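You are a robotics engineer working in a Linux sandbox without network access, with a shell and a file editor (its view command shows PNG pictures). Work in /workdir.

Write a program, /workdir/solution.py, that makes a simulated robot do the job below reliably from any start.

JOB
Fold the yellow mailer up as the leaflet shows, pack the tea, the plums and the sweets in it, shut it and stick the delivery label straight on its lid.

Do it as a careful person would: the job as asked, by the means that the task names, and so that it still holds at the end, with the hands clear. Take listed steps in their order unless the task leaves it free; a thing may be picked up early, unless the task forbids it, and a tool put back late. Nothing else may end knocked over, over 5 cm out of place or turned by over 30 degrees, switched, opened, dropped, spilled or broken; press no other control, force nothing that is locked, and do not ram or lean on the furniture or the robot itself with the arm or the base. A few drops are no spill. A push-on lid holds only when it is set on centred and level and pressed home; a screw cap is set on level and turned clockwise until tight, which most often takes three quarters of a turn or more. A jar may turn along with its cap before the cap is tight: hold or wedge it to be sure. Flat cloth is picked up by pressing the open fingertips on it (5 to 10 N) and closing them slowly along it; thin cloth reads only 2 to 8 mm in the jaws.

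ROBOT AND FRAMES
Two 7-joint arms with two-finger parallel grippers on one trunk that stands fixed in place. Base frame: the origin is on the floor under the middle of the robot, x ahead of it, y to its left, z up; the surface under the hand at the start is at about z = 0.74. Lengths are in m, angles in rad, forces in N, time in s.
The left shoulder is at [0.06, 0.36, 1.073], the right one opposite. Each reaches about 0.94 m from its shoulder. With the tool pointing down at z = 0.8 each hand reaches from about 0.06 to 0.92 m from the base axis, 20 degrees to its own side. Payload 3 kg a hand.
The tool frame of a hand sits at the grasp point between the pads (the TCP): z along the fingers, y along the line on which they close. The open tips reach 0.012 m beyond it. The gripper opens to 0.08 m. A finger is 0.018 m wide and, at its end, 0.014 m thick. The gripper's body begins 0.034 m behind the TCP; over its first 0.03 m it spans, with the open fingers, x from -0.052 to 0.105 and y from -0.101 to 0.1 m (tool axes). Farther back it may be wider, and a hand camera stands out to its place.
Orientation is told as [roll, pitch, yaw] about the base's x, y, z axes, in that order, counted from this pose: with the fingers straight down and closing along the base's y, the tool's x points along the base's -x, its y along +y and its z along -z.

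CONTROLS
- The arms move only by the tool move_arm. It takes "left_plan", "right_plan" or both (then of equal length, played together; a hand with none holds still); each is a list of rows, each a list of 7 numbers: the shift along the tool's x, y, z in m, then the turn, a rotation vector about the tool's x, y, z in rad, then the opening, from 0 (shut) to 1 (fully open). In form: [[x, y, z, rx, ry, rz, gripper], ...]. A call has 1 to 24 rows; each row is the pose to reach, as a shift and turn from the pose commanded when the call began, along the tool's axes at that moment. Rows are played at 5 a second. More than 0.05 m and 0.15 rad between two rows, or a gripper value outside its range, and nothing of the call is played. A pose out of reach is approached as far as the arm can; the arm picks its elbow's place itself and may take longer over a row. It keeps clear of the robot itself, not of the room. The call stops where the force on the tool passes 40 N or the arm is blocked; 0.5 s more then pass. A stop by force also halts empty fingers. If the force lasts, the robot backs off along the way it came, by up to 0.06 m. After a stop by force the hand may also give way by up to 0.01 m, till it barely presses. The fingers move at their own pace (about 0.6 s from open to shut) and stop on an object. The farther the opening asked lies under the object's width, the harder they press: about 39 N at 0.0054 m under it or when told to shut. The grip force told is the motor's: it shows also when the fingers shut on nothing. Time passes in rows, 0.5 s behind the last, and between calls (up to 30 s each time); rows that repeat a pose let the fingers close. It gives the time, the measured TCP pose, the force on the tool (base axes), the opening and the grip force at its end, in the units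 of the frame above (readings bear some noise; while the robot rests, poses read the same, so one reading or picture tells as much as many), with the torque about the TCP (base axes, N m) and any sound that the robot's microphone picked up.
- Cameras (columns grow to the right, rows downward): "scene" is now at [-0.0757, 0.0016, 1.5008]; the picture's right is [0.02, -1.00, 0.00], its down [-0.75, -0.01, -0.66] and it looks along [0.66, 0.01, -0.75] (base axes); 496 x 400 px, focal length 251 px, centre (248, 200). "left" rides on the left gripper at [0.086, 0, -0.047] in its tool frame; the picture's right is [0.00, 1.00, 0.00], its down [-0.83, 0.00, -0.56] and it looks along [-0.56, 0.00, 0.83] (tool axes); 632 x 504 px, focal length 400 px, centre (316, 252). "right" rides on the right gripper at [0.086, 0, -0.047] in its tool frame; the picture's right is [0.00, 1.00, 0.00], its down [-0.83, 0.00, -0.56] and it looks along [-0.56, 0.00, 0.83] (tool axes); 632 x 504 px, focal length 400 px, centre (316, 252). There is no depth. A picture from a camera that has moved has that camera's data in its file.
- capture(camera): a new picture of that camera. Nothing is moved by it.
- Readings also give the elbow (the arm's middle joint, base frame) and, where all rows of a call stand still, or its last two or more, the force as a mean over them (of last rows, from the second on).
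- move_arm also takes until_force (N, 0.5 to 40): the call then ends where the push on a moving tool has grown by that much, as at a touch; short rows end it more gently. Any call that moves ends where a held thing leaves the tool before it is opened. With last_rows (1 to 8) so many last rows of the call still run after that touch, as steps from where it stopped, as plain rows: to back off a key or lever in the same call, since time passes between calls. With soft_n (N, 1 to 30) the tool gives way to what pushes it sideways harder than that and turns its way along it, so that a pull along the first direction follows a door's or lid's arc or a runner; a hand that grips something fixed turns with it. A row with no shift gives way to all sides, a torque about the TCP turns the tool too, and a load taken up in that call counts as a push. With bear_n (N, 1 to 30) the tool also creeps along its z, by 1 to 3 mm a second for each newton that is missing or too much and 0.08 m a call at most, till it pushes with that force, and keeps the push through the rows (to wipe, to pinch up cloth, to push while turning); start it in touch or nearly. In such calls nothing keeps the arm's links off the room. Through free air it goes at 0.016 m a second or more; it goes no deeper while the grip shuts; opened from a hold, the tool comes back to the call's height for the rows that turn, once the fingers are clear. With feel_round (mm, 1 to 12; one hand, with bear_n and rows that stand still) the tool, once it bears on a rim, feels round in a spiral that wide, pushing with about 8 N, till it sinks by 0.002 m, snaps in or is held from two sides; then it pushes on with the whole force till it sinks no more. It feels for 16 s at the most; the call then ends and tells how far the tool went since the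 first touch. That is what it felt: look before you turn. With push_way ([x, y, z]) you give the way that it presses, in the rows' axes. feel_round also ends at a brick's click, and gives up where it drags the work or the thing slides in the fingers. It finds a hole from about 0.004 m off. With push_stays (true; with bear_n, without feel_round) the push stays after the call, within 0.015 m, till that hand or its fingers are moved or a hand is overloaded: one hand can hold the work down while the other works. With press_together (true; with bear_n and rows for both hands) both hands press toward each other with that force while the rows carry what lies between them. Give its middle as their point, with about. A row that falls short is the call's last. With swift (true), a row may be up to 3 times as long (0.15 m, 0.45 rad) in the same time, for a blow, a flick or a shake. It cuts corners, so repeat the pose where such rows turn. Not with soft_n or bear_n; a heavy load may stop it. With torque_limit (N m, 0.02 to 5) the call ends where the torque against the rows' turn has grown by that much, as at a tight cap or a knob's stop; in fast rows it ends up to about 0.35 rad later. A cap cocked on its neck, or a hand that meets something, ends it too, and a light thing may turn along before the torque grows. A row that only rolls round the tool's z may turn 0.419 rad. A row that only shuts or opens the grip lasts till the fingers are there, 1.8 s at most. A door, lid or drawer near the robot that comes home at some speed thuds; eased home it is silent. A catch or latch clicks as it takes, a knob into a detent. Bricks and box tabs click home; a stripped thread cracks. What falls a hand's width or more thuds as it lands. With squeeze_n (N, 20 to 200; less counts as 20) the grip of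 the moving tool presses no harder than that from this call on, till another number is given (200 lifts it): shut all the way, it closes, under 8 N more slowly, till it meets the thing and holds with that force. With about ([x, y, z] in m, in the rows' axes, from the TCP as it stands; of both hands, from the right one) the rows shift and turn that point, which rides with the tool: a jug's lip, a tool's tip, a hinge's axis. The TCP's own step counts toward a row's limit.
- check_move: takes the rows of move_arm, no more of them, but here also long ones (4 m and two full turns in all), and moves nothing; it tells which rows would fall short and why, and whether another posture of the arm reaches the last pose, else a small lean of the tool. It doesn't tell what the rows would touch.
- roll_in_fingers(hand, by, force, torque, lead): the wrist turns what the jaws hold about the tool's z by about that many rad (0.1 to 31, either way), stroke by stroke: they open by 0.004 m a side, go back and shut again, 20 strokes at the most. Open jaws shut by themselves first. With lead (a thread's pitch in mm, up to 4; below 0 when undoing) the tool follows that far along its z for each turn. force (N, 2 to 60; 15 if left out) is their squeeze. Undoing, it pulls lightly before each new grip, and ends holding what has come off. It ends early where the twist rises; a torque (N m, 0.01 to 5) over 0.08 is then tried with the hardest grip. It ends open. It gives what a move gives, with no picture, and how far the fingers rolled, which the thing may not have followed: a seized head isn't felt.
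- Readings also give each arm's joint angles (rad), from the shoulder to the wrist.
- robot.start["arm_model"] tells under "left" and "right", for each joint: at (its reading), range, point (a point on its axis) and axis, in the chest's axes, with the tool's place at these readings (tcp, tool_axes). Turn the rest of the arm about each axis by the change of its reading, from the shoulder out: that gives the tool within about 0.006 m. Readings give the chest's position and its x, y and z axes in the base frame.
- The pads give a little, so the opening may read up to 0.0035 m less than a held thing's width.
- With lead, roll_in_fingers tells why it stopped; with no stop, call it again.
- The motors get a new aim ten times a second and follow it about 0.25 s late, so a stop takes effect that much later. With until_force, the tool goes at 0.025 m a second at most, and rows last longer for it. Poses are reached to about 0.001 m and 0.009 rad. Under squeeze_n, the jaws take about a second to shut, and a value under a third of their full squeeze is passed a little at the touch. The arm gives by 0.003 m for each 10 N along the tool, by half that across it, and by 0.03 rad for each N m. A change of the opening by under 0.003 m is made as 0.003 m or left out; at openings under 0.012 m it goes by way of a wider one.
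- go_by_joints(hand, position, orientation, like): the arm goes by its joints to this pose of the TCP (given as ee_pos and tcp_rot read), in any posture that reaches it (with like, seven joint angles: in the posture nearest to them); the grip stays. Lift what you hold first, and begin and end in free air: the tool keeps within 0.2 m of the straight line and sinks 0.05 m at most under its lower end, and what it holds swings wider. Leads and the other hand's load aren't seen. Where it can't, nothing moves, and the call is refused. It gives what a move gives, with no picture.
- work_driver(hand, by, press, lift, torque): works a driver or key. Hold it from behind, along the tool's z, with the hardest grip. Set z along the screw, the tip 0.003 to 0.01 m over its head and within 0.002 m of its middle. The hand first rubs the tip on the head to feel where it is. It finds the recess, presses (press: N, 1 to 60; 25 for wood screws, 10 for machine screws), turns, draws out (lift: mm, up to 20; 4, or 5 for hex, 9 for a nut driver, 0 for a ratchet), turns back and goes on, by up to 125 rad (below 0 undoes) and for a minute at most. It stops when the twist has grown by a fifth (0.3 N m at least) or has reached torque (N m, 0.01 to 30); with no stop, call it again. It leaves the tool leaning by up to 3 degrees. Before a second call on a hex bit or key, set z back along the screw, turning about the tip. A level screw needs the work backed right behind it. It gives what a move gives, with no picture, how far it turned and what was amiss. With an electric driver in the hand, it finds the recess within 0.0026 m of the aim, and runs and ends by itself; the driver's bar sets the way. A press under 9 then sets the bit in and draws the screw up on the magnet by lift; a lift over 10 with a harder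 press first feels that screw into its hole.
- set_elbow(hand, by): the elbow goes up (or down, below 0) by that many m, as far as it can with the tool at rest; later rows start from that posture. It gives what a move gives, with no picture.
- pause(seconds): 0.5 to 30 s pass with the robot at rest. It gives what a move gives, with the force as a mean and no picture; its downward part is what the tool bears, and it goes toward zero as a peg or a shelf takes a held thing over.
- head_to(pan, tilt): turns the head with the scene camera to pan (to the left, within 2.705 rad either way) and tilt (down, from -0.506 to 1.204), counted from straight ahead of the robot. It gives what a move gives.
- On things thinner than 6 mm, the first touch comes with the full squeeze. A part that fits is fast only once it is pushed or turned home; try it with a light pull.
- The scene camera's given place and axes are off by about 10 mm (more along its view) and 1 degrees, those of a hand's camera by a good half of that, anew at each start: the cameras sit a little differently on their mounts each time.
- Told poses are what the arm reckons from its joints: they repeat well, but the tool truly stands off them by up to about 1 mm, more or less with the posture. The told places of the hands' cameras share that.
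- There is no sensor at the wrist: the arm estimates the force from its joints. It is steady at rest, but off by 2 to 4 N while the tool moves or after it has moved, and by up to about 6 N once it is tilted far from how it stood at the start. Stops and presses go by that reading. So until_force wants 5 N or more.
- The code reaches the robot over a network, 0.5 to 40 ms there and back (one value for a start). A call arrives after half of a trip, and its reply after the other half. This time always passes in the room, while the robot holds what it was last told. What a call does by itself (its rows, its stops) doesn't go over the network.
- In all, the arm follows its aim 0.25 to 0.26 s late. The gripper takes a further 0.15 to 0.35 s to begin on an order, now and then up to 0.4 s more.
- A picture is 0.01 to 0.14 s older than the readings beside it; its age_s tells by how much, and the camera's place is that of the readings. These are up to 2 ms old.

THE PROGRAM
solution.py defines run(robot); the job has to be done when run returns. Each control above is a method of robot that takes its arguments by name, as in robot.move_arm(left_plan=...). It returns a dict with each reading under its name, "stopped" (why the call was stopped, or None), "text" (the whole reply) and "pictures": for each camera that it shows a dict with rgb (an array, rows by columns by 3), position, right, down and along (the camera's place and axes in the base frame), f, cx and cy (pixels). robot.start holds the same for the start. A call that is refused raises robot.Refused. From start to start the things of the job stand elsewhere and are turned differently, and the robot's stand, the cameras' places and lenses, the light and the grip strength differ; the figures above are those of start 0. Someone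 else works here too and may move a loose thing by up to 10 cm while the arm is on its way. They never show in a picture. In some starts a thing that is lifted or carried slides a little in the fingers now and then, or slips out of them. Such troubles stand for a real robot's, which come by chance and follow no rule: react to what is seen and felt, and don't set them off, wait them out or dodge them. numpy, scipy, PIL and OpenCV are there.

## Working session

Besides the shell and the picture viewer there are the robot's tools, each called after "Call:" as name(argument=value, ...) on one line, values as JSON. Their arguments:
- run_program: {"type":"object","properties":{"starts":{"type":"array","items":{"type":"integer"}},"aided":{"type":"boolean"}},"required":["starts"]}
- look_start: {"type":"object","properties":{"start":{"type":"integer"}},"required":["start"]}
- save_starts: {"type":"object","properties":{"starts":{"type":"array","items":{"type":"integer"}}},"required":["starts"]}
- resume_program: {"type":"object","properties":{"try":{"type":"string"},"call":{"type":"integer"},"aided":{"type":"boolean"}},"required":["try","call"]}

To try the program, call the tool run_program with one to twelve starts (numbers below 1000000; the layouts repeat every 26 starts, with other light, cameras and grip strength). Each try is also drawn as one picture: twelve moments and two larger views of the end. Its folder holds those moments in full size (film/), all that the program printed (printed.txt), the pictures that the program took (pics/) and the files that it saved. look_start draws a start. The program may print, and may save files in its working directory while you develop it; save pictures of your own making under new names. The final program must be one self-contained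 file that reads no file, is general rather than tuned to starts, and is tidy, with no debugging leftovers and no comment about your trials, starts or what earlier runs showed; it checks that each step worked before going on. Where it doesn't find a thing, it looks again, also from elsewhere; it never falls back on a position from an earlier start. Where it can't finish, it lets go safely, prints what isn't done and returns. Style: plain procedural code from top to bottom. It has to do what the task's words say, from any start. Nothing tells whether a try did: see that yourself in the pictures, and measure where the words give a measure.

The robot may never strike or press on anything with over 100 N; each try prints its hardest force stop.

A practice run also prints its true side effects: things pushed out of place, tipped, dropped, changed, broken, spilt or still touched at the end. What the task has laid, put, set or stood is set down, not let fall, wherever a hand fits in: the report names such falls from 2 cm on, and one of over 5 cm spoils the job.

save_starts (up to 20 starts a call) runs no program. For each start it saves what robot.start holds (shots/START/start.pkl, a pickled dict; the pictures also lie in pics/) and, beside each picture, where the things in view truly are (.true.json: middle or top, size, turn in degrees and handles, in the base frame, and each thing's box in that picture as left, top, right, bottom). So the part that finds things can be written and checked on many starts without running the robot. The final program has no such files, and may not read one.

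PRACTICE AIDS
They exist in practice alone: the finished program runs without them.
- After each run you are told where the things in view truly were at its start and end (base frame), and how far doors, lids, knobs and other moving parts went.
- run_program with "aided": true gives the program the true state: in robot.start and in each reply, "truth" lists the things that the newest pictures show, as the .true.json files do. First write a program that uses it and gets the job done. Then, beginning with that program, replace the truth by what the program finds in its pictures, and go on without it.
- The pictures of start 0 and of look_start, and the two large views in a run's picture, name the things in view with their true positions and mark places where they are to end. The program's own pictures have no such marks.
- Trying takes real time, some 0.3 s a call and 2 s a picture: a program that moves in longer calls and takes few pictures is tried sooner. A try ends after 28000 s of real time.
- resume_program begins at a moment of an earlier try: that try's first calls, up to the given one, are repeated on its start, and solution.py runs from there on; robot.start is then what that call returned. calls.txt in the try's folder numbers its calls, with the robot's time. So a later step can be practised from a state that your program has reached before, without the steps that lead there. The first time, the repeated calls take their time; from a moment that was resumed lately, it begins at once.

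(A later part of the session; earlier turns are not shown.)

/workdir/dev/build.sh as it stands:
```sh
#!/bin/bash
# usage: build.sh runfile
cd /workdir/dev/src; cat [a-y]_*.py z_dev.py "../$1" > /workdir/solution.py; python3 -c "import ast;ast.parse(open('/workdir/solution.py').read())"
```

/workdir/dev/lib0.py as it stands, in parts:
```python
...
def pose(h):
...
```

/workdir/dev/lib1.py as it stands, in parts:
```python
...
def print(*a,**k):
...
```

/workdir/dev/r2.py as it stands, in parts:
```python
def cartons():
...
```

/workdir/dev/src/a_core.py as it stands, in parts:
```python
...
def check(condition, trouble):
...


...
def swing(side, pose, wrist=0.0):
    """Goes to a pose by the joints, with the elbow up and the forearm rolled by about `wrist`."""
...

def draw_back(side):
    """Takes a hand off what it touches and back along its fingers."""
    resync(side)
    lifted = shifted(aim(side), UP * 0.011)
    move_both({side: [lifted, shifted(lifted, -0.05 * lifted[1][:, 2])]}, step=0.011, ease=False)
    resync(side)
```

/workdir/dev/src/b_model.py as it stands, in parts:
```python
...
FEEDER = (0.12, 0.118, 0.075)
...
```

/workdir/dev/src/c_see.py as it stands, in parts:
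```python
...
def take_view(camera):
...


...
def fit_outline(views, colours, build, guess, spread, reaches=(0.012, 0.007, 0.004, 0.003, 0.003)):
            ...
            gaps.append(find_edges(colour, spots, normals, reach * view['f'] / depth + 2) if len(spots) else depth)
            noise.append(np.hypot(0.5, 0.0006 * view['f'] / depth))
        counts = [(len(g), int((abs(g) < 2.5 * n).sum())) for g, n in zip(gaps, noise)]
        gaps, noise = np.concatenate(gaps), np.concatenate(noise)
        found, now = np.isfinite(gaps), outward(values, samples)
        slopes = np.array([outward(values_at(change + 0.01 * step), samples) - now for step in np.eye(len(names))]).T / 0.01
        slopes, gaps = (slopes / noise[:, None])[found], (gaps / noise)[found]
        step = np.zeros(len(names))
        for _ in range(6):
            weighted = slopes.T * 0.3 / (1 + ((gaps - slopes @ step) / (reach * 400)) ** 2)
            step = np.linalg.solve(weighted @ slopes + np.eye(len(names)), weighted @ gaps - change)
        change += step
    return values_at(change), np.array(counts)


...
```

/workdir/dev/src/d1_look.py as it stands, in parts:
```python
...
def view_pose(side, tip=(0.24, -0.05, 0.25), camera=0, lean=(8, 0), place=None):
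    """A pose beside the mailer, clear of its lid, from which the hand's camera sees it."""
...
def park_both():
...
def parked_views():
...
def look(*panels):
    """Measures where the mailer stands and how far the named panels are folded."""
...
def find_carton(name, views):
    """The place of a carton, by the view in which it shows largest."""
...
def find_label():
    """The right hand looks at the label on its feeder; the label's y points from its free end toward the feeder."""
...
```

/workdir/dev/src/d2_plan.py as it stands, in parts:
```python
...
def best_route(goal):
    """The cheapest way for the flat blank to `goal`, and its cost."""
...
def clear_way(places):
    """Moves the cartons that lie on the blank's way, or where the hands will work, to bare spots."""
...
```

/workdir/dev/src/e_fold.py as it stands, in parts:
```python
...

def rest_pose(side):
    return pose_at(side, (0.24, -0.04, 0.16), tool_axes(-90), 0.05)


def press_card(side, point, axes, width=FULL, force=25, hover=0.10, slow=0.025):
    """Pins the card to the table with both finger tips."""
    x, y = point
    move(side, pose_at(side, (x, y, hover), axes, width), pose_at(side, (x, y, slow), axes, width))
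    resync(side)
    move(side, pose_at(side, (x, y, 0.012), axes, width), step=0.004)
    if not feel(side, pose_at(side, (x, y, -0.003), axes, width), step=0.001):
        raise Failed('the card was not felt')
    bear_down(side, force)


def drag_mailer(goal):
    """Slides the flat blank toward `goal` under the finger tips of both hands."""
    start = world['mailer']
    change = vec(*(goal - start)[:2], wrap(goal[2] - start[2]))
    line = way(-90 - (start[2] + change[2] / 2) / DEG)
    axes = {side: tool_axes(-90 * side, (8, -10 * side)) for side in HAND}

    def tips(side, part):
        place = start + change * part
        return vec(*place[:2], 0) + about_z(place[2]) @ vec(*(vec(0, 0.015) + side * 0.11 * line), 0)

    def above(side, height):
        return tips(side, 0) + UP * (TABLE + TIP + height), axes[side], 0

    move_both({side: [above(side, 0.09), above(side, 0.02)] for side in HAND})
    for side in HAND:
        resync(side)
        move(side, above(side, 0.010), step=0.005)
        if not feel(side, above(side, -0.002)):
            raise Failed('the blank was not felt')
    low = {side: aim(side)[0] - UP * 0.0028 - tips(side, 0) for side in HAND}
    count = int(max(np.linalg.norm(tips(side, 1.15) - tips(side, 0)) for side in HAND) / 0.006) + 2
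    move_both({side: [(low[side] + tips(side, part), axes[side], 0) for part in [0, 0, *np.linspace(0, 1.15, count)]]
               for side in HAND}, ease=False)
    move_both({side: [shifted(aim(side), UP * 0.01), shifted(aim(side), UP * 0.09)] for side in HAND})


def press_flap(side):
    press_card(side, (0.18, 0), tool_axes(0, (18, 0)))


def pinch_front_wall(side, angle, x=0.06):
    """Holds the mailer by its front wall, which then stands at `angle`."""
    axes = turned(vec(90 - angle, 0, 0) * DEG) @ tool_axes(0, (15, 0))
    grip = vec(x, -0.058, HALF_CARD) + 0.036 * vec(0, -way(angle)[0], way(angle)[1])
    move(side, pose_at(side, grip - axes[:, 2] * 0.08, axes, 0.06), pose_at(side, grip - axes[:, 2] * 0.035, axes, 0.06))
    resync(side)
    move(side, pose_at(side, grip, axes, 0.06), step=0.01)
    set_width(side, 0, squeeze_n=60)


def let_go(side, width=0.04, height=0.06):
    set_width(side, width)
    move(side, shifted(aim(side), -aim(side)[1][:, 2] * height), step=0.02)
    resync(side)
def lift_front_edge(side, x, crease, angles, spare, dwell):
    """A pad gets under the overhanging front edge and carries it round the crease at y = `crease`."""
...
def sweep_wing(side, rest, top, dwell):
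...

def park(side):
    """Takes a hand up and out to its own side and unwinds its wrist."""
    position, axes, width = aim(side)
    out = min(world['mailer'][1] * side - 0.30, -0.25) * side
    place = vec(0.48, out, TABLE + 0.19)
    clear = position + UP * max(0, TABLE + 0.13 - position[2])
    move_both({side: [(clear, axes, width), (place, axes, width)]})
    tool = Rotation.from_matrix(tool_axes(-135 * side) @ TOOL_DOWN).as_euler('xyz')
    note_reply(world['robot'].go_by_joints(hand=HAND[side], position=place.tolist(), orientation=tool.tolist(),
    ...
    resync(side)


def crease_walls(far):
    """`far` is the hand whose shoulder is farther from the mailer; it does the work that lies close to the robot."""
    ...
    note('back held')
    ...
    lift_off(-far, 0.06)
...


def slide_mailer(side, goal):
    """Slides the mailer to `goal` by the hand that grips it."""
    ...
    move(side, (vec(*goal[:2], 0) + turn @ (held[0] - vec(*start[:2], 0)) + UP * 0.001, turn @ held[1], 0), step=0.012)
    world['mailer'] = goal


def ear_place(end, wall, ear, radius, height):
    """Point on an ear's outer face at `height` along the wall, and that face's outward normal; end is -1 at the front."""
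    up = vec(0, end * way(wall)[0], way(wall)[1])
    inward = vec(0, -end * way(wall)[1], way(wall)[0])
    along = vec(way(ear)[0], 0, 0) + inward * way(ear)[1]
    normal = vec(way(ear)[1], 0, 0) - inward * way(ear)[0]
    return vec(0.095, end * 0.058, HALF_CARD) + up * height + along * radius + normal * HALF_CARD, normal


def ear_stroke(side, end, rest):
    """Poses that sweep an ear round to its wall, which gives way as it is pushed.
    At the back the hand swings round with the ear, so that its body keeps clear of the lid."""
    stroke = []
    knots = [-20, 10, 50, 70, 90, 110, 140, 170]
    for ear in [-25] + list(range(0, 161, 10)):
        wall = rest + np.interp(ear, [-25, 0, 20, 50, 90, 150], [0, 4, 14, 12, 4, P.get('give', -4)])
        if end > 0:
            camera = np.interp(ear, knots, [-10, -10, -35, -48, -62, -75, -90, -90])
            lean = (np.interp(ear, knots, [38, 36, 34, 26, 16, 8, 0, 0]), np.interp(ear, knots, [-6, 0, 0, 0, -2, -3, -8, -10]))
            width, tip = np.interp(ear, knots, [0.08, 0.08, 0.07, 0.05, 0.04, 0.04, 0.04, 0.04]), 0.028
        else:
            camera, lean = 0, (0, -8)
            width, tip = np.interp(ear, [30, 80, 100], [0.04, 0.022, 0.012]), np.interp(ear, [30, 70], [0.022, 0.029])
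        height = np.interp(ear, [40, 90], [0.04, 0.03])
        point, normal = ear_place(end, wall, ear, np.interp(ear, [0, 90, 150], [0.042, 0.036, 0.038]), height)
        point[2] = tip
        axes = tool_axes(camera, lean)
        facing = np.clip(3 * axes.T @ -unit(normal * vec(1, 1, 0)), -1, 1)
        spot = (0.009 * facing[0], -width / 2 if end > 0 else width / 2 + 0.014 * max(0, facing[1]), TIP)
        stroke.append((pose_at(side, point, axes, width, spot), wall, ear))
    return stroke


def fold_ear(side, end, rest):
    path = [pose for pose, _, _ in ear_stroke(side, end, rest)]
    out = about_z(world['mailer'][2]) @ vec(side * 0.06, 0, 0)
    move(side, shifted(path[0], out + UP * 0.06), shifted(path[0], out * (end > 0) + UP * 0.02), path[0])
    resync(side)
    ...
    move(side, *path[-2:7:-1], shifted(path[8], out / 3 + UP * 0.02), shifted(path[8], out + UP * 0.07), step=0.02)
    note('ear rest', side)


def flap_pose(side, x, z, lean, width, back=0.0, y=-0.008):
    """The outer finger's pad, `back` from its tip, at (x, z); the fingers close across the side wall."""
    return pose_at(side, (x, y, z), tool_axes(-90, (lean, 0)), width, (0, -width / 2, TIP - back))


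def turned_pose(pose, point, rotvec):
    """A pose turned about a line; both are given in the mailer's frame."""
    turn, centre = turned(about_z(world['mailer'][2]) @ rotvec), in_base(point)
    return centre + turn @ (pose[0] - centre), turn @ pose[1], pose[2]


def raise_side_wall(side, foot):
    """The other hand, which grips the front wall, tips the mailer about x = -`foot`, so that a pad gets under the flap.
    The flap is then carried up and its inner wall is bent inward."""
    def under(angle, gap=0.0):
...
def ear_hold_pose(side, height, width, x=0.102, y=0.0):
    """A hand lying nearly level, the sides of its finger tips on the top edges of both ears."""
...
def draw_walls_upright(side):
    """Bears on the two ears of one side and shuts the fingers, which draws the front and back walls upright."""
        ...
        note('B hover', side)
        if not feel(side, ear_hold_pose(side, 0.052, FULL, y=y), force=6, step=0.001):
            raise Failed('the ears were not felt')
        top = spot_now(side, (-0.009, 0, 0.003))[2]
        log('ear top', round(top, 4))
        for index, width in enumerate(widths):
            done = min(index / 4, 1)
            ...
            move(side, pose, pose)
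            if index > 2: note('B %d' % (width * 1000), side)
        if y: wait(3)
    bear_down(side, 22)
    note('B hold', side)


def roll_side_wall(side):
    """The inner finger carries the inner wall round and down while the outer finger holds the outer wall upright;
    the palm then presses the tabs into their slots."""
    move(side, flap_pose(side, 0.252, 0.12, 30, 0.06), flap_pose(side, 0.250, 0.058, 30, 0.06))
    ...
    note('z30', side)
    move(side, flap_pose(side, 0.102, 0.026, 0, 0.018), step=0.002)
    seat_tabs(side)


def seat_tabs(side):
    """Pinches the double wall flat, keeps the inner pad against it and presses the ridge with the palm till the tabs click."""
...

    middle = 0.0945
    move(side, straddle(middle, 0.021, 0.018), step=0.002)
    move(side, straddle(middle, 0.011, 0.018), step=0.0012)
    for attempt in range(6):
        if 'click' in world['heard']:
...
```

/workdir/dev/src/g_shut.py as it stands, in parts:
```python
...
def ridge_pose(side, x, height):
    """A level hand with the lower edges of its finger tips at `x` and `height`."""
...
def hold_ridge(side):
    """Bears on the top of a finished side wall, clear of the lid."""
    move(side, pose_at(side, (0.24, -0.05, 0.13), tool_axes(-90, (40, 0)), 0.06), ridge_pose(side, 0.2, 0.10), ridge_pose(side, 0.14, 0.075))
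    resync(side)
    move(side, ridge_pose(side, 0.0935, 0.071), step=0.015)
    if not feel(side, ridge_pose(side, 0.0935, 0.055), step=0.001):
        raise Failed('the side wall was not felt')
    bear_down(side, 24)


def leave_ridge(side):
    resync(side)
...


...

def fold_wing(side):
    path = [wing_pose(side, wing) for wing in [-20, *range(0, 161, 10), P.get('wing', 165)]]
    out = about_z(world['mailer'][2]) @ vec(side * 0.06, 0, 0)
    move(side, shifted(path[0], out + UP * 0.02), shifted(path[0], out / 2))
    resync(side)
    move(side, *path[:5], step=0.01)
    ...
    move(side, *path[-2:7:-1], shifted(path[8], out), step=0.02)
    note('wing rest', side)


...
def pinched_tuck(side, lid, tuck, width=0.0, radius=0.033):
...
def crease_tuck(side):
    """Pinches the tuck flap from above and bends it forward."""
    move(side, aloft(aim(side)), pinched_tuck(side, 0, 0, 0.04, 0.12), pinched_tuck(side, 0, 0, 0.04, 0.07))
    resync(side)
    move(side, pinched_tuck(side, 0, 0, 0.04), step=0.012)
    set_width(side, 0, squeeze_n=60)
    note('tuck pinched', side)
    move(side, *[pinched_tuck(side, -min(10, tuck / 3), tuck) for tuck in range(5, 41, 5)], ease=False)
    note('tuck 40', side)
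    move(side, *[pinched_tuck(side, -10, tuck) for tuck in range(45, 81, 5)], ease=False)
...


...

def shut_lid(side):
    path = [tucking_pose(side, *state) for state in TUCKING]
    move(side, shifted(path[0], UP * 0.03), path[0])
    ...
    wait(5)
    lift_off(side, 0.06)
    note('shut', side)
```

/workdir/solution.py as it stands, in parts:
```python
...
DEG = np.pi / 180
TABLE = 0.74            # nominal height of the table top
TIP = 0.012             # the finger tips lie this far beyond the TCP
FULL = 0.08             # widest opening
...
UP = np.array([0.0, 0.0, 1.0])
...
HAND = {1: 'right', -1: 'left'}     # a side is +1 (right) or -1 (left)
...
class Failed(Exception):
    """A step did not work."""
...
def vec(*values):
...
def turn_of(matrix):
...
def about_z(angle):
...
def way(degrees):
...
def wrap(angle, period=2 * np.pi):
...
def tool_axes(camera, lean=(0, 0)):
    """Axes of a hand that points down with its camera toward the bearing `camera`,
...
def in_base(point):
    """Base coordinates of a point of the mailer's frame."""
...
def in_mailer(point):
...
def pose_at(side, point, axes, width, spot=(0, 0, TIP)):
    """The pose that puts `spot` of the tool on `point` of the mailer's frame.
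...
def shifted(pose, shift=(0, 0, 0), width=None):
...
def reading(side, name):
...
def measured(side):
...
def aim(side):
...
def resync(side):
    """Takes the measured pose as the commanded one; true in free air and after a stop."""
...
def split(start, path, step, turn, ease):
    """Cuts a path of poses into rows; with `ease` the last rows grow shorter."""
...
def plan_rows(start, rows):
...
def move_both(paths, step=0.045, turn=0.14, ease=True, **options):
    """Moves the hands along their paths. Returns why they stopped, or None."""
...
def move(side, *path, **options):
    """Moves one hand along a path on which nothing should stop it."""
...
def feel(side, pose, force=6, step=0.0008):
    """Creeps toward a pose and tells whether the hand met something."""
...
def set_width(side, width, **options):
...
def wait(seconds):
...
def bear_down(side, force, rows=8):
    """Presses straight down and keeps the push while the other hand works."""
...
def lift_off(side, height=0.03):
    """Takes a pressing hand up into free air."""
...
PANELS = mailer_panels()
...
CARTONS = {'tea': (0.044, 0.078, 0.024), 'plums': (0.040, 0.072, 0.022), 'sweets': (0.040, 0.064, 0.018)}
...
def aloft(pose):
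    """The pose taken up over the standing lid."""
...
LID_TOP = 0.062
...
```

```bash
cd /workdir/dev/src && python3 - <<'E'
import re
s=open('e_fold.py').read()
def cut(s,name):
    t=re.sub(r'def %s\(.*?\n\n\n'%name,'',s,flags=re.S,count=1); assert t!=s,name; return t
for n in ('rest_pose','park','crease_walls','press_flap'): s=cut(s,n)
s=s.replace('''def press_card(side, point, axes, width=FULL, force=25, hover=0.10, slow=0.025):
    """Pins the card to the table with both finger tips."""
    x, y = point
    move(side, pose_at(side, (x, y, hover), axes, width), pose_at(side, (x, y, slow), axes, width))
    resync(side)
    move(side, pose_at(side, (x, y, 0.012), axes, width), step=0.004)
    if not feel(side, pose_at(side, (x, y, -0.003), axes, width), step=0.001):
        raise Failed('the card was not felt')
    bear_down(side, force)
''','''def press_card(side, point, axes, width, force, doing='pressing'):
    """Pins the card to the table with both finger tips."""
    x, y = point
    tipped = max(0.1 - y, 0) * np.sin(world['folds']['rock'] * DEG)
    move(side, pose_at(side, (x, y, 0.10), axes, width), pose_at(side, (x, y, 0.025 + tipped), axes, width))
    resync(side)
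    move(side, pose_at(side, (x, y, 0.012), axes, width), step=0.004)
    check(feel(side, pose_at(side, (x, y, -0.003), axes, width), step=0.001), 'the card was not felt')
    bear_down(side, force, doing)
    world['folds']['rock'] = 0


def hold_flap(side):
    if world['doing'][side] != 'holding the flap':
        press_card(side, (0.18, 0), tool_axes(0, (18, 0)), FULL, 25, 'holding the flap')
''')
s=s.replace('''        if not feel(side, above(side, -0.002)):
            raise Failed('the blank was not felt')
''','''        check(feel(side, above(side, -0.002)), 'the blank was not felt')
''')
s=s.replace('''    move_both({side: [above(side, 0.09), above(side, 0.02)] for side in HAND})
''','''    stop = move_both({side: [above(side, 0.09), above(side, 0.025)] for side in HAND})
    check(not stop, stop)
''')
s=s.replace('''    move_both({side: [shifted(aim(side), UP * 0.01), shifted(aim(side), UP * 0.09)] for side in HAND})
''','''    world['mailer'] = goal
    move_both({side: [shifted(aim(side), UP * 0.01), shifted(aim(side), UP * 0.09), view_pose(side)] for side in HAND})
    world['doing'] = dict.fromkeys(HAND, 'parked')
    look('rock')


def bring_to_edge():
    """Drags the blank till its front wall overhangs the table's edge."""
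    goal = world['edge place']
    for _ in range(16):
        overhang = world['edge'] - in_base([(-0.08, -0.119, 0), (0.08, -0.119, 0)])[:, 0]
        if abs(overhang - OVERHANG).max() < 0.008 and abs(world['mailer'][1] - goal[1]) < 0.025:
            return
        places = best_route(goal)[0]
        clear_way(places)
        ahead = places - places[0]
        straight = ahead[-1, :2] * np.linspace(0, 1, len(ahead))[:, None]
        beyond = (abs(ahead[:, 2]) > 35 * DEG) | (np.linalg.norm(ahead[:, :2], axis=1) > 0.13)
        beyond[9:] |= abs(ahead[:, :2] - straight).max() > 0.01
        drag_mailer(places[max(np.append(beyond, True).argmax() - 1, 1)])
    raise Failed('the blank could not be brought to the edge of the table')
''')
s=s.replace('''    set_width(side, 0, squeeze_n=60)


def let_go''','''    set_width(side, 0, squeeze_n=60)
    note('pinched front', side)
    check(0.001 < reading(side, 'opening') < 0.008, 'the front wall was not gripped')


def let_go''')
s=s.replace('''    world['mailer'] = goal


def ear_place''','''    world['mailer'] = goal


def crease_back_wall():
    side = world['edge hand']
    bring_to_edge()
    press_card(-side, (0.06, 0.072), tool_axes(-90, (0, 35)), 0.05, 22)
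    lift_front_edge(side, 0.03, 0.058, np.arange(0, 55, 2), 8, 5)
    park_both()
    look('back', 'rock')
    check(world['folds']['back'] > 12, 'the back crease did not take')


def raise_front_wall():
    """Raises the front wall at the table's edge and slides the mailer by it to where it is folded."""
    side, folds = world['edge hand'], world['folds']
    if folds['front'] < 55:
        bring_to_edge()
    press_card(-side, (0.055, -0.002), tool_axes(-90, (0, 23)), 0.06, 27)
    look()
    if folds['front'] < 55:
        lift_front_edge(side, 0.075, -0.058, np.concatenate([np.arange(0, 24, 3), np.arange(24, 135, 6)]), 55, 12)
        park(side)
        look('front')
        check(folds['front'] > 55, 'the front wall did not stay up')
    pinch_front_wall(side, folds['front'], 0.075)
    park(-side, world['work place'])
    slide_mailer(side, world['work place'])
    look()
    hold_flap(-side)
    let_go(side)
    park(side)
    look('front')
    check(np.linalg.norm((world['mailer'] - world['work place']) * vec(1, 1, 0.2)) < 0.025, 'the mailer did not slide along')


def raise_back_wall():
    side = world['edge hand']
    hold_flap(-side)
    sweep_wing(side, world['folds']['back'] + 2, 130, 12)
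    park(side)
    look('back', 'lid')
    check(world['folds']['back'] > 55, 'the back wall did not stay up')


def ear_place''')
s=s.replace("P.get('give', -4)","-4")
s=s.replace('''    note('ear rest', side)
''','''    note('ear rest', side)


def fold_ears(side):
    ears = {1: ('back ear', side), -1: ('front ear', side)}
    if world['doing'][-side] != 'holding the flap':
        park_both()
        hold_flap(-side)
        look()
    for end, ear in ears.items():
        if world['folds'][ear] < 70:
            move(side, pose_at(side, (0.22, 0.06 * end, 0.12), tool_axes(0, (15 + 15 * end, 0)), FULL))
            fold_ear(side, end, 72)
    park(side)
    look('front', 'back', *ears.values())
    check(min(world['folds'][ear] for ear in ears.values()) > 70, 'an ear sprang back')
''')
s=s.replace('''        if not feel(side, ear_hold_pose(side, 0.052, FULL, y=y), force=6, step=0.001):
            raise Failed('the ears were not felt')
''','''        check(feel(side, ear_hold_pose(side, 0.052, FULL, y=y), step=0.001), 'the ears were not felt')
''')
s=s.replace("            if index > 2: note('B %d' % (width * 1000), side)\n        if y: wait(3)\n","        note('B bite', side)\n        if y:\n            wait(3)\n")
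s=s.replace("        log('ear top', round(top, 4))\n","")
s=s.replace('''    move(side, flap_pose(side, 0.102, 0.026, 0, 0.018), step=0.002)
    seat_tabs(side)
''','''    move(side, flap_pose(side, 0.102, 0.026, 0, 0.018), step=0.002)
''')
s=s.replace('''    """The inner finger carries the inner wall round and down while the outer finger holds the outer wall upright;
    the palm then presses the tabs into their slots."""''','''    """The inner finger carries the inner wall round and down while the outer finger holds the outer wall upright."""''')
s=s.replace("    middle = 0.0945\n","    middle, world['heard'] = 0.0945, ''\n").replace("for attempt in range(6):","for _ in range(6):")
s=s.rstrip('\n')+'''
    check('click' in world['heard'], 'the tabs did not click home')


def fold_side_wall(side):
    folds, wall = world['folds'], [(name, side) for name in ('outer', 'top', 'inner')]
    second = folds['outer', -side] > 80
    raised = min(folds['outer', side], folds['inner', side]) > 25
    if world['doing'][-side] != 'parked' or world['doing'][side] != 'parked':
        park_both()
        look()
    if second or not raised:
        pinch_front_wall(-side, 88 if second else 72, 0.065 if second else 0.06)
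    if not raised:
        raise_side_wall(side, 0.0995 if second else 0.2275)
        if not second:
            let_go(-side)
            park(-side)
        park(side)
        look('front', wall[0], wall[2])
        check(min(folds['outer', side], folds['inner', side]) > 25, 'the side flap did not stay up')
    if not second:
        draw_walls_upright(-side)
    roll_side_wall(side)
    seat_tabs(side)
    if second:
        let_go(-side, 0.03)
    park_both()
    folds.update(dict.fromkeys(['front', 'back', ('front ear', side), ('back ear', side), *wall], 89))
    look(wall[0])
    check(folds['outer', side] > 82, 'the side wall sprang open')


'''
open('e_fold.py','w').write(s)

s=open('g_shut.py').read().lstrip('\n')
s=cut(s,'leave_ridge')
s=s.replace('''    """Bears on the top of a finished side wall, clear of the lid."""
''','''    """Bears on the top of a finished side wall, clear of the lid."""
    if world['doing'][side] == 'holding the ridge':
        return
    park_both()
''')
s=s.replace('''    if not feel(side, ridge_pose(side, 0.0935, 0.055), step=0.001):
        raise Failed('the side wall was not felt')
    bear_down(side, 24)
''','''    check(feel(side, ridge_pose(side, 0.0935, 0.055), step=0.001), 'the side wall was not felt')
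    bear_down(side, 24, 'holding the ridge')
    look()
''')
s=s.replace("P.get('wing', 165)","165")
s=s.replace('''def fold_wing(side):
''','''def fold_wing(side):
    hold_ridge(-side)
''')
s=s.replace('''    move(side, shifted(path[0], out + UP * 0.02), shifted(path[0], out / 2))
''','''    move(side, pose_at(side, (0.24, -0.03, 0.16), tool_axes(-90, (40, 0)), 0.04), shifted(path[0], out + UP * 0.02), shifted(path[0], out / 2))
''')
s=s.replace('''    note('wing rest', side)
''','''    park(side)
    look('lid', ('wing', side))
    check(world['folds']['wing', side] > 84, 'a wing of the lid sprang back')
''')
s=s.replace("    move(side, aloft(aim(side)), pinched_tuck(side, 0, 0, 0.04, 0.12), pinched_tuck(side, 0, 0, 0.04, 0.07))\n",
"    above = pinched_tuck(side, 0, 0, 0.04, 0.12)\n    move(side, shifted(aim(side), UP * (above[0] - aim(side)[0])), above, pinched_tuck(side, 0, 0, 0.04, 0.07))\n")
s=s.replace('''    note('tuck pinched', side)
''','''    note('tuck pinched', side)
    check(0.001 < reading(side, 'opening') < 0.008, 'the tuck flap was not gripped')
''')
s=s.replace("def shut_lid(side):\n","def tuck_lid_in(side):\n")
s=s.replace('''    lift_off(side, 0.06)
    note('shut', side)
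''','''    draw_back(side)


def shut_lid():
    hold_ridge(1)
    if world['folds']['tuck'] < 30:
        crease_tuck(-1)
    tuck_lid_in(-1)
    park_both()
    world['folds']['tuck'] = 90
    look('lid')
    check(world['folds']['lid'] > 86, 'the lid did not stay shut')

''')
open('g_shut.py','w').write(s+'\n')
E
cat > f_pack.py <<'E'
# ---------------------------------------------------------------- packing
# The left hand handles the cartons.

FLOOR = 0.003           # the top of the mailer's base
BITE = 0.007            # so much of a carton's height is gripped, which keeps the palm over the walls
BERTHS = {'tea': -0.039, 'plums': 0.041, 'sweets': 0.002}


def round_the_lid(pose):
    """A pose at carrying height beside this one, far enough to the left to clear the lid."""
    x, y, _ = in_mailer(pose[0])
    return in_base((min(x, -0.29) if world['folds']['back'] > 45 else x, y, 0.13)), pose[1], pose[2]


def carton_grip(name, place, bearing):
    width, _, height = CARTONS[name]
    axes = tool_axes(bearing)
    return vec(*place[:2], TABLE + height - BITE + TIP) + 0.006 * axes[:, 0], axes, width + 0.016


def carry(*path, **options):
    move(-1, *path, **options)
    check(reading(-1, 'opening') > 0.015, 'the carton slipped out of the fingers')


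def pick_carton(name):
    """Looks at the carton from close above till the hand stands over it, and lifts it. Returns the hand's bearing."""
    bearing, hover = 135, None
    for _ in range(6):
        place = world['cartons'][name]
        bearing += wrap(place[2] / DEG + 90 - bearing, 180)
        grip = carton_grip(name, place, bearing)
        if hover and np.linalg.norm((grip[0] - hover[0])[:2]) < 0.015 and np.linalg.norm(turn_of(grip[1] @ hover[1].T)) < 0.3:
            break
        detour = [] if hover else [round_the_lid(grip)]
        hover = shifted(grip, UP * 0.07, FULL)
        move(-1, *detour, hover)
        try:
            world['cartons'][name] = find_carton(name, [take_view('left')])
        except Failed:
            move(-1, round_the_lid(hover))
            park(-1)
            world['cartons'][name], hover = find_carton(name, parked_views()), None
        dev_carton(name)
    else:
        raise Failed('the %s could not be made out' % name)
    move(-1, shifted(grip, UP * 0.02))
    resync(-1)
    check(not feel(-1, grip, force=8, step=0.004), 'the fingers met something beside the %s' % name)
    set_width(-1, 0, squeeze_n=20)
    note('gripped ' + name, -1)
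    check(abs(reading(-1, 'opening') - CARTONS[name][0]) < 0.007, 'the %s was not gripped' % name)
    carry(shifted(aim(-1), UP * 0.01), shifted(aim(-1), UP * 0.05), step=0.02)
    return bearing


def set_aside(name, spot):
    bearing = pick_carton(name)
    place = vec(*spot, world['cartons'][name][2])
    down = shifted(carton_grip(name, place, bearing), width=0)
    carry(shifted(down, UP * 0.05), shifted(down, UP * 0.015), step=0.03)
    feel(-1, shifted(down, -UP * 0.002), step=0.0015)
    world['cartons'][name] = place
    let_go(-1, CARTONS[name][0] + 0.012)
    park(-1)


def in_tray(x, height, width):
    """The finger tips across the tray; higher up they keep farther from the lid."""
    return pose_at(-1, (-x, np.interp(height, [0.09, 0.12], [-0.002, -0.025]), height), tool_axes(-90), width)


def spread_cartons():
    """Pushes the first two cartons apart with the backs of the fingers."""
    x = BERTHS['sweets']
    move(-1, in_tray(x, 0.12, 0), in_tray(x, 0.09, 0), in_tray(x, 0.04, 0), step=0.02)
    check(not feel(-1, in_tray(x, 0.020, 0), force=8, step=0.002), 'there is no gap between the cartons')
    move(-1, *[in_tray(x, 0.020, width) for width in (0.014, 0.021, 0.028, 0.028)])
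    note('spread', -1)
    move(-1, in_tray(x, 0.020, 0.022), in_tray(x, 0.09, 0.022), in_tray(x, 0.12, 0.022), step=0.02)


def is_packed(name):
    x, y, _ = in_mailer(vec(*world['cartons'][name][:2], TABLE))
    return abs(x) < 0.08 and abs(y) < 0.04


def pack_carton(name):
    width, _, height = CARTONS[name]
    x, low = BERTHS[name], FLOOR + height - BITE
    if name == 'sweets':
        low = FLOOR + CARTONS['tea'][2] + 0.002
    if not is_packed(name):
        pick_carton(name)
        carry(round_the_lid(aim(-1)), in_tray(-0.27, 0.12, 0), in_tray(x, 0.12, 0), in_tray(x, 0.09, 0), step=0.04)
        resync(-1)
        move(-1, in_tray(x, low + 0.016, 0), step=0.012)
        feel(-1, in_tray(x, low - 0.001, 0), step=0.0015)
        note('down ' + name, -1)
        set_width(-1, width + 0.005)
        move(-1, shifted(aim(-1), UP * 0.012), in_tray(x, 0.09, width + 0.005), in_tray(x, 0.12, FULL), step=0.02)
        world['cartons'][name] = find_carton(name, [take_view('left')])
        dev_carton(name)
        check(is_packed(name), 'the %s is not in the mailer' % name)
    if name == 'plums':
        spread_cartons()
    move(-1, in_tray(-0.27, 0.13, FULL))
    if name == 'sweets':
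        park(-1)
        look()


E
cat > h_label.py <<'E'
# ---------------------------------------------------------------- the label
# The right hand handles the label.

LABEL_SPOT = (0.02, 0.002, 0)       # where the leaflet shows it on the lid


def label_pose(place, y, height, width=0.0):
    """The hand leaning toward the free end of a label at `place`, with its tips `y` from the label's middle."""
    return pose_at(1, (0, y, height), tool_axes(0, (0, -35)), width, place=place)


def prepare_for(path):
    """Goes high over a path, in a posture from which the wrist can follow it."""
    for wrist in (0, -2.3, 2.3):
        try:
            swing(1, shifted(path[0], UP * (TABLE + 0.3 - path[0][0][2])), wrist)
        except Failed:
            continue
        text = world['robot'].check_move(right_plan=plan_rows(aim(1), path))['text']
        log('posture', wrist, np.round(reading(1, 'joint angles'), 2), text[:150])
        if 'fall short' not in text:
            return
    raise Failed('the label is out of reach')


def take_label():
    """The lower pad lifts the free end, the fingers pinch it and peel the label off its feeder."""
    find_label()
    place, top = world['label'], FEEDER[2]
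    path = [label_pose(place, y, top + z, 0.033) for y, z in [(-0.045, 0.035), (-0.026, -0.003), (-0.0202, -0.003), (-0.0202, 0.01)]]
    prepare_for(path)
    move(1, path[0])
    resync(1)
    move(1, *path[1:], step=0.004)
    note('label lifted', 1)
    set_width(1, 0, squeeze_n=20)
    note('label pinched', 1)
    move(1, *[label_pose(place, y, top + z) for y, z in [(-0.015, 0.032), (-0.006, 0.05), (0.004, 0.065)]], step=0.005, ease=False)
    move(1, label_pose(place, 0.004, 0.25), step=0.03)
    note('label peeled', 1)


def lay_label():
    """Sets the far end of the label on the lid and rolls the rest down."""
    place = vec(*in_base(LABEL_SPOT)[:2], world['mailer'][2])
    path = [label_pose(place, y, LID_TOP + z) for y, z in
            [(0.005, 0.075), (0.004, 0.054), (-0.007, 0.044), (-0.0145, 0.032), (-0.0185, 0.021), (-0.0195, 0.015)]]
    prepare_for(path)
    move(1, path[0], step=0.03)
    resync(1)
    note('label over', 1)
    move(1, *path[1:], step=0.003, ease=False)
    note('label down', 1)
    released = label_pose(place, -0.0195, LID_TOP + 0.019, 0.012)
    move(1, released, released, released)
    move(1, label_pose(place, -0.05, LID_TOP + 0.02, 0.012), label_pose(place, -0.075, LID_TOP + 0.04, 0.012), step=0.004)
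    note('label off', 1)


def smooth_label():
    def over(y, height):
        return pose_at(1, vec(*LABEL_SPOT) + (0, y, LID_TOP + height), tool_axes(-90), 0.022)

    move(1, over(0.026, 0.04))
    for y in (0.026, 0, -0.026):
        move(1, over(y, 0.02), over(y, 0.008), step=0.012)
        check(feel(1, over(y, -0.012), force=9, step=0.001), 'the lid was not felt')
        note('label pressed', 1)
        wait(1)
        move(1, over(y, 0.02), step=0.012)


def stick_label():
    take_label()
    lay_label()
    park(1)
    look()
    smooth_label()
    park(1)
    look()


E
cat > i_job.py <<'E'
# ---------------------------------------------------------------- the job

def let_all_go():
    """Sets down what a hand carries, lets go of the card and takes both hands clear."""
    for side in sorted(HAND, key=lambda side: world['doing'][side] != 'moving'):
        if world['doing'][side] == 'parked':
            continue
        resync(side)
        if aim(side)[2] == 0:
            if reading(side, 'opening') > 0.015:
                feel(side, shifted(aim(side), UP * (TABLE + TIP - aim(side)[0][2])), step=0.003)
            move_both({side: [shifted(aim(side), width=reading(side, 'opening') + 0.02)]})
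        draw_back(side)
        park(side)


def attempt(step, *arguments, panels=()):
    """Does a step; when it fails, takes the hands clear, looks at how things stand and does it again."""
    for tries_left in (2, 1, 0):
        try:
            return step(*arguments)
        except Failed as trouble:
            log('   FAILED', step.__name__, arguments, trouble)
            note('at failure')
            if not tries_left:
                raise
            print('Once more, as %s.' % trouble)
            let_all_go()
            if step in (set_aside, pack_carton):
                world['cartons'][arguments[0]] = find_carton(arguments[0], parked_views())
            if step is not survey:
                look(*panels)


def job():
    """The steps: what each does, its function and arguments, and the panels that it moves."""
    yield 'finding the things', survey, (), ()
    yield 'choosing where to work', choose_places, (), ()
    yield 'creasing the back wall', crease_back_wall, (), ('back', 'rock')
    yield 'raising the front wall', raise_front_wall, (), ('front', 'back', 'rock')
    yield 'raising the back wall', raise_back_wall, (), ('back', 'lid', 'rock')
    for side in (world['edge hand'], -world['edge hand']):
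        yield 'folding the ears in', fold_ears, (side,), ('front', 'back', ('front ear', side), ('back ear', side))
    for side in HAND:
        yield 'folding the side walls', fold_side_wall, (side,), ('front', 'back', ('outer', side), ('top', side), ('inner', side))
    for name in CARTONS:
        yield 'packing the ' + name, pack_carton, (name,), ()
    for side in HAND:
        yield 'folding the wings of the lid', fold_wing, (side,), ('lid', ('wing', side))
    yield 'shutting the lid', shut_lid, (), ('lid', 'tuck')
    yield 'sticking the label on', stick_label, (), ()


def run(robot):
    world.update(robot=robot, reading=robot.start, heard='', doing=dict.fromkeys(HAND, 'moving'), edge=0.4, cartons={},
                 mounts={camera: np.zeros(6) for camera in CAMERAS}, folds=dict.fromkeys([*PANELS, 'rock'], 0.0))
    world['aim'] = {side: measured(side) for side in HAND}
    dev_init(robot)
    for task, step, arguments, panels in job():
        try:
            attempt(step, *arguments, panels=panels)
            dev_step(task)
        except (Failed, robot.Refused) as trouble:
            print('Not done: %s and all that follows it, as %s.' % (task, trouble))
            try:
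                let_all_go()
            except (Failed, robot.Refused):
                print('The hands could not be taken clear.')
            return
    print('The mailer is folded, packed, shut and labelled.')


E
cat > z_dev.py <<'E'
# ---------------------------------------------------------------- dev harness
import builtins, os, pickle, time, copy
np.set_printoptions(precision=4, suppress=True, linewidth=200)
SHORT = {'front wall': 'front', 'back wall': 'back', 'lid': 'lid', 'tuck flap': 'tuck'}
for _s, _h in HAND.items():
    for _a, _b in [('front ear', 'front ear'), ('back ear', 'back ear'), ('lid wing', 'wing'), ('outer wall', 'outer'), ('wall top', 'top'), ('inner wall', 'inner')]:
        SHORT[_h + ' ' + _a] = (_b, _s)
TRUE, P, CALLS, SHOTS, DATA, HEARD, LAST = {}, {}, [0], [], [], [''], {}
def log(*a):
    with open('log.txt', 'a') as f: builtins.print(*a, file=f)
def nm(k): return k if isinstance(k, str) else 'LR'[k[1] > 0] + ''.join(w[0] if ' ' in k[0] else w[:3] for w in k[0].split())
def take_truth(r):
    for t in r.get('truth') or []:
        n = t['name'].replace('yellow mailer ', '')
        TRUE[SHORT.get(n, n)] = dict(t, call=CALLS[0])
def changes():
    out = []
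    for k, t in TRUE.items():
        if 'now' in t and abs(t['now'] - LAST.get(k, 0)) > 1.5:
            out.append(f"{nm(k)}={t['now']:.0f}"); LAST[k] = t['now']
    t = TRUE.get('yellow mailer')
    if t and 'mailer' in world:
        d = in_mailer(t['centre']) * 1000
        out.insert(0, f"M[{d[0]:.0f},{d[1]:.0f},{wrap(t['yaw'] - world['mailer'][2] / DEG, 360):.0f}]t{t['tilt']}")
    return ' '.join(out)
def note(tag, side=None):
    if 'mailer' not in world: return
    r = world['reading']
    fs = ' '.join(f"{HAND[s][0]}{np.round(about_z(-world['mailer'][2]) @ reading(s, 'force')).astype(int).tolist()}w{reading(s, 'opening') * 1000:.1f}".replace(' ', '') for s in (-1, 1) if world['doing'][s] != 'parked')
    if P.get('shots') or tag == 'at failure': world['robot'].capture(camera='scene')
    if tag.startswith('label') and 'delivery label' in TRUE:
        t = TRUE['delivery label']; fs += f" label{np.round(in_mailer(t['centre']) * 1000)} y{wrap(t['yaw'] - world['mailer'][2] / DEG, 360):.0f} t{t['tilt']} {t['foot_top_z']}"
    log(f"t{r['t']:.0f} c{CALLS[0]} {tag}: {changes()} | {fs} {HEARD[0]}"); HEARD[0] = ''
class Counting:
    def __init__(self, robot): self.r = robot; self.start = robot.start; self.Refused = robot.Refused
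    def __getattr__(self, n):
        f = getattr(self.r, n)
        def g(**k):
            CALLS[0] += 1
            try: r = f(**k)
            except self.Refused as e:
                log('   REFUSED', CALLS[0], n, str(e)[:200]); raise
            take_truth(r); HEARD[0] += str(r.get('heard') or '')
            if n == 'capture':
                SHOTS.append(dict(camera=k['camera'], reading={a: b for a, b in world['reading'].items() if a not in ('pictures', 'truth', 'text')}, truth=r.get('truth'), call=CALLS[0]))
            if r.get('stopped') and 'until_force' not in k: log('   STOP', CALLS[0], r['stopped'][:110])
            for l in r.get('text', '').split('\n'):
                if ('short' in l or 'out of reach' in l) and n not in ('capture', 'set_elbow', 'check_move'): log('   TEXT', CALLS[0], l[:200])
            return r
        return g
def dev_init(robot):
    world['robot'] = Counting(robot); take_truth(robot.start)
def record(kind, count, **more):
    DATA.append(dict(kind=kind, shots=list(range(len(SHOTS) - count, len(SHOTS))), true=copy.deepcopy(TRUE), call=CALLS[0], t=world['reading']['t'],
                     world=copy.deepcopy({k: v for k, v in world.items() if k not in ('robot', 'reading', 'bare')}), **more))
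    pickle.dump((DATA, SHOTS), open('data.pkl', 'wb'))
def dev_look(views, panels, values, fit):
    record('look', len(views), panels=panels, values=values)
    t = TRUE.get('yellow mailer')
    if not t:
        log(f"t{world['reading']['t']:.0f} c{CALLS[0]} LOOK fit{fit:.2f} {values['x']:.3f} {values['y']:.3f} {values['yaw']:.1f}", ' '.join(f"{nm(k)}={values[k]:.0f}" for k in panels)); return values
    true = {k: TRUE[k]['now'] for k in world['folds'] if k in TRUE and 'now' in TRUE[k]}
    true['rock'] = t['tilt'] if t['tilt'] > 3 else 0
    back = 0.058 * (1 - np.cos(true['rock'] * DEG)) * way(t['yaw'] + 90)
    true.update(x=t['centre'][0] - back[0], y=t['centre'][1] - back[1], yaw=t['yaw'])
    err = ' '.join(f"{nm(k)}={true.get(k, -1):.0f}{values[k] - true.get(k, 0):+.0f}" for k in world['folds'] if k in panels or abs(values[k] - true.get(k, values[k])) > 6)
    log(f"t{world['reading']['t']:.0f} c{CALLS[0]} LOOK{len(views)} fit{fit:.2f} at {true['x']:.3f} {true['y']:.3f} {true['yaw']:.0f} err[{(values['x'] - true['x']) * 1000:.1f},{(values['y'] - true['y']) * 1000:.1f},{wrap(values['yaw'] - true['yaw'], 360):.1f}] {err} || {changes().partition(' ')[2]}")
    if P.get('truth') and (true['back'] > 5 if 'back' in true else False):
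        return {**values, **true}
    return values
def dev_survey():
    record('survey', len(SHOTS))
    log(f"t{world['reading']['t']:.0f} edge {world['edge']:.4f} mailer {world['mailer']} leaflet {world['leaflet'][[0, -1]].ravel()} bare {len(world['bare'])}")
    for n in CARTONS: dev_carton(n)
    t = TRUE.get('delivery label')
    if t: log('   label err', np.round((world['label'][:2] - t['centre'][:2]) * 1000, 1), round(wrap(world['label'][2] / DEG - t['yaw'], 360), 1))
def dev_carton(n):
    record('carton', 1, name=n)
    t, p = TRUE.get(n), world['cartons'][n]
    if t: log('   ', n, 'at', np.round(in_mailer(t['centre']) * 1000), 'tilt', t['tilt'], 'err', np.round((p[:2] - t['centre'][:2]) * 1000, 1), round(wrap(p[2] / DEG - t['yaw'], 180), 1))
    else: log('   ', n, 'seen at', np.round(in_mailer(vec(*p[:2], TABLE)) * 1000), round(wrap((p[2] - world['mailer'][2]) / DEG, 180)))
class Enough(Exception): pass
def dev_step(task):
    log(f"t{world['reading']['t']:.0f} c{CALLS[0]} DONE {task}")
    if P.get('last') == task: raise Enough()
_run = run
def run(robot):
    try: _run(robot)
    except Enough: pass
    except Exception:
        import traceback; log(traceback.format_exc()); raise
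E
cd /workdir && echo "P.update(truth=1)" > dev/r4.py && sed -i 's/\[a-y\]_\*.py/[a-y]*_*.py/' dev/build.sh && dev/build.sh r4.py && python3 -m pyflakes solution.py 2>&1 | head; wc -l solution.py
```

```text
python3.13: No module named pyflakes
1711 solution.py
```

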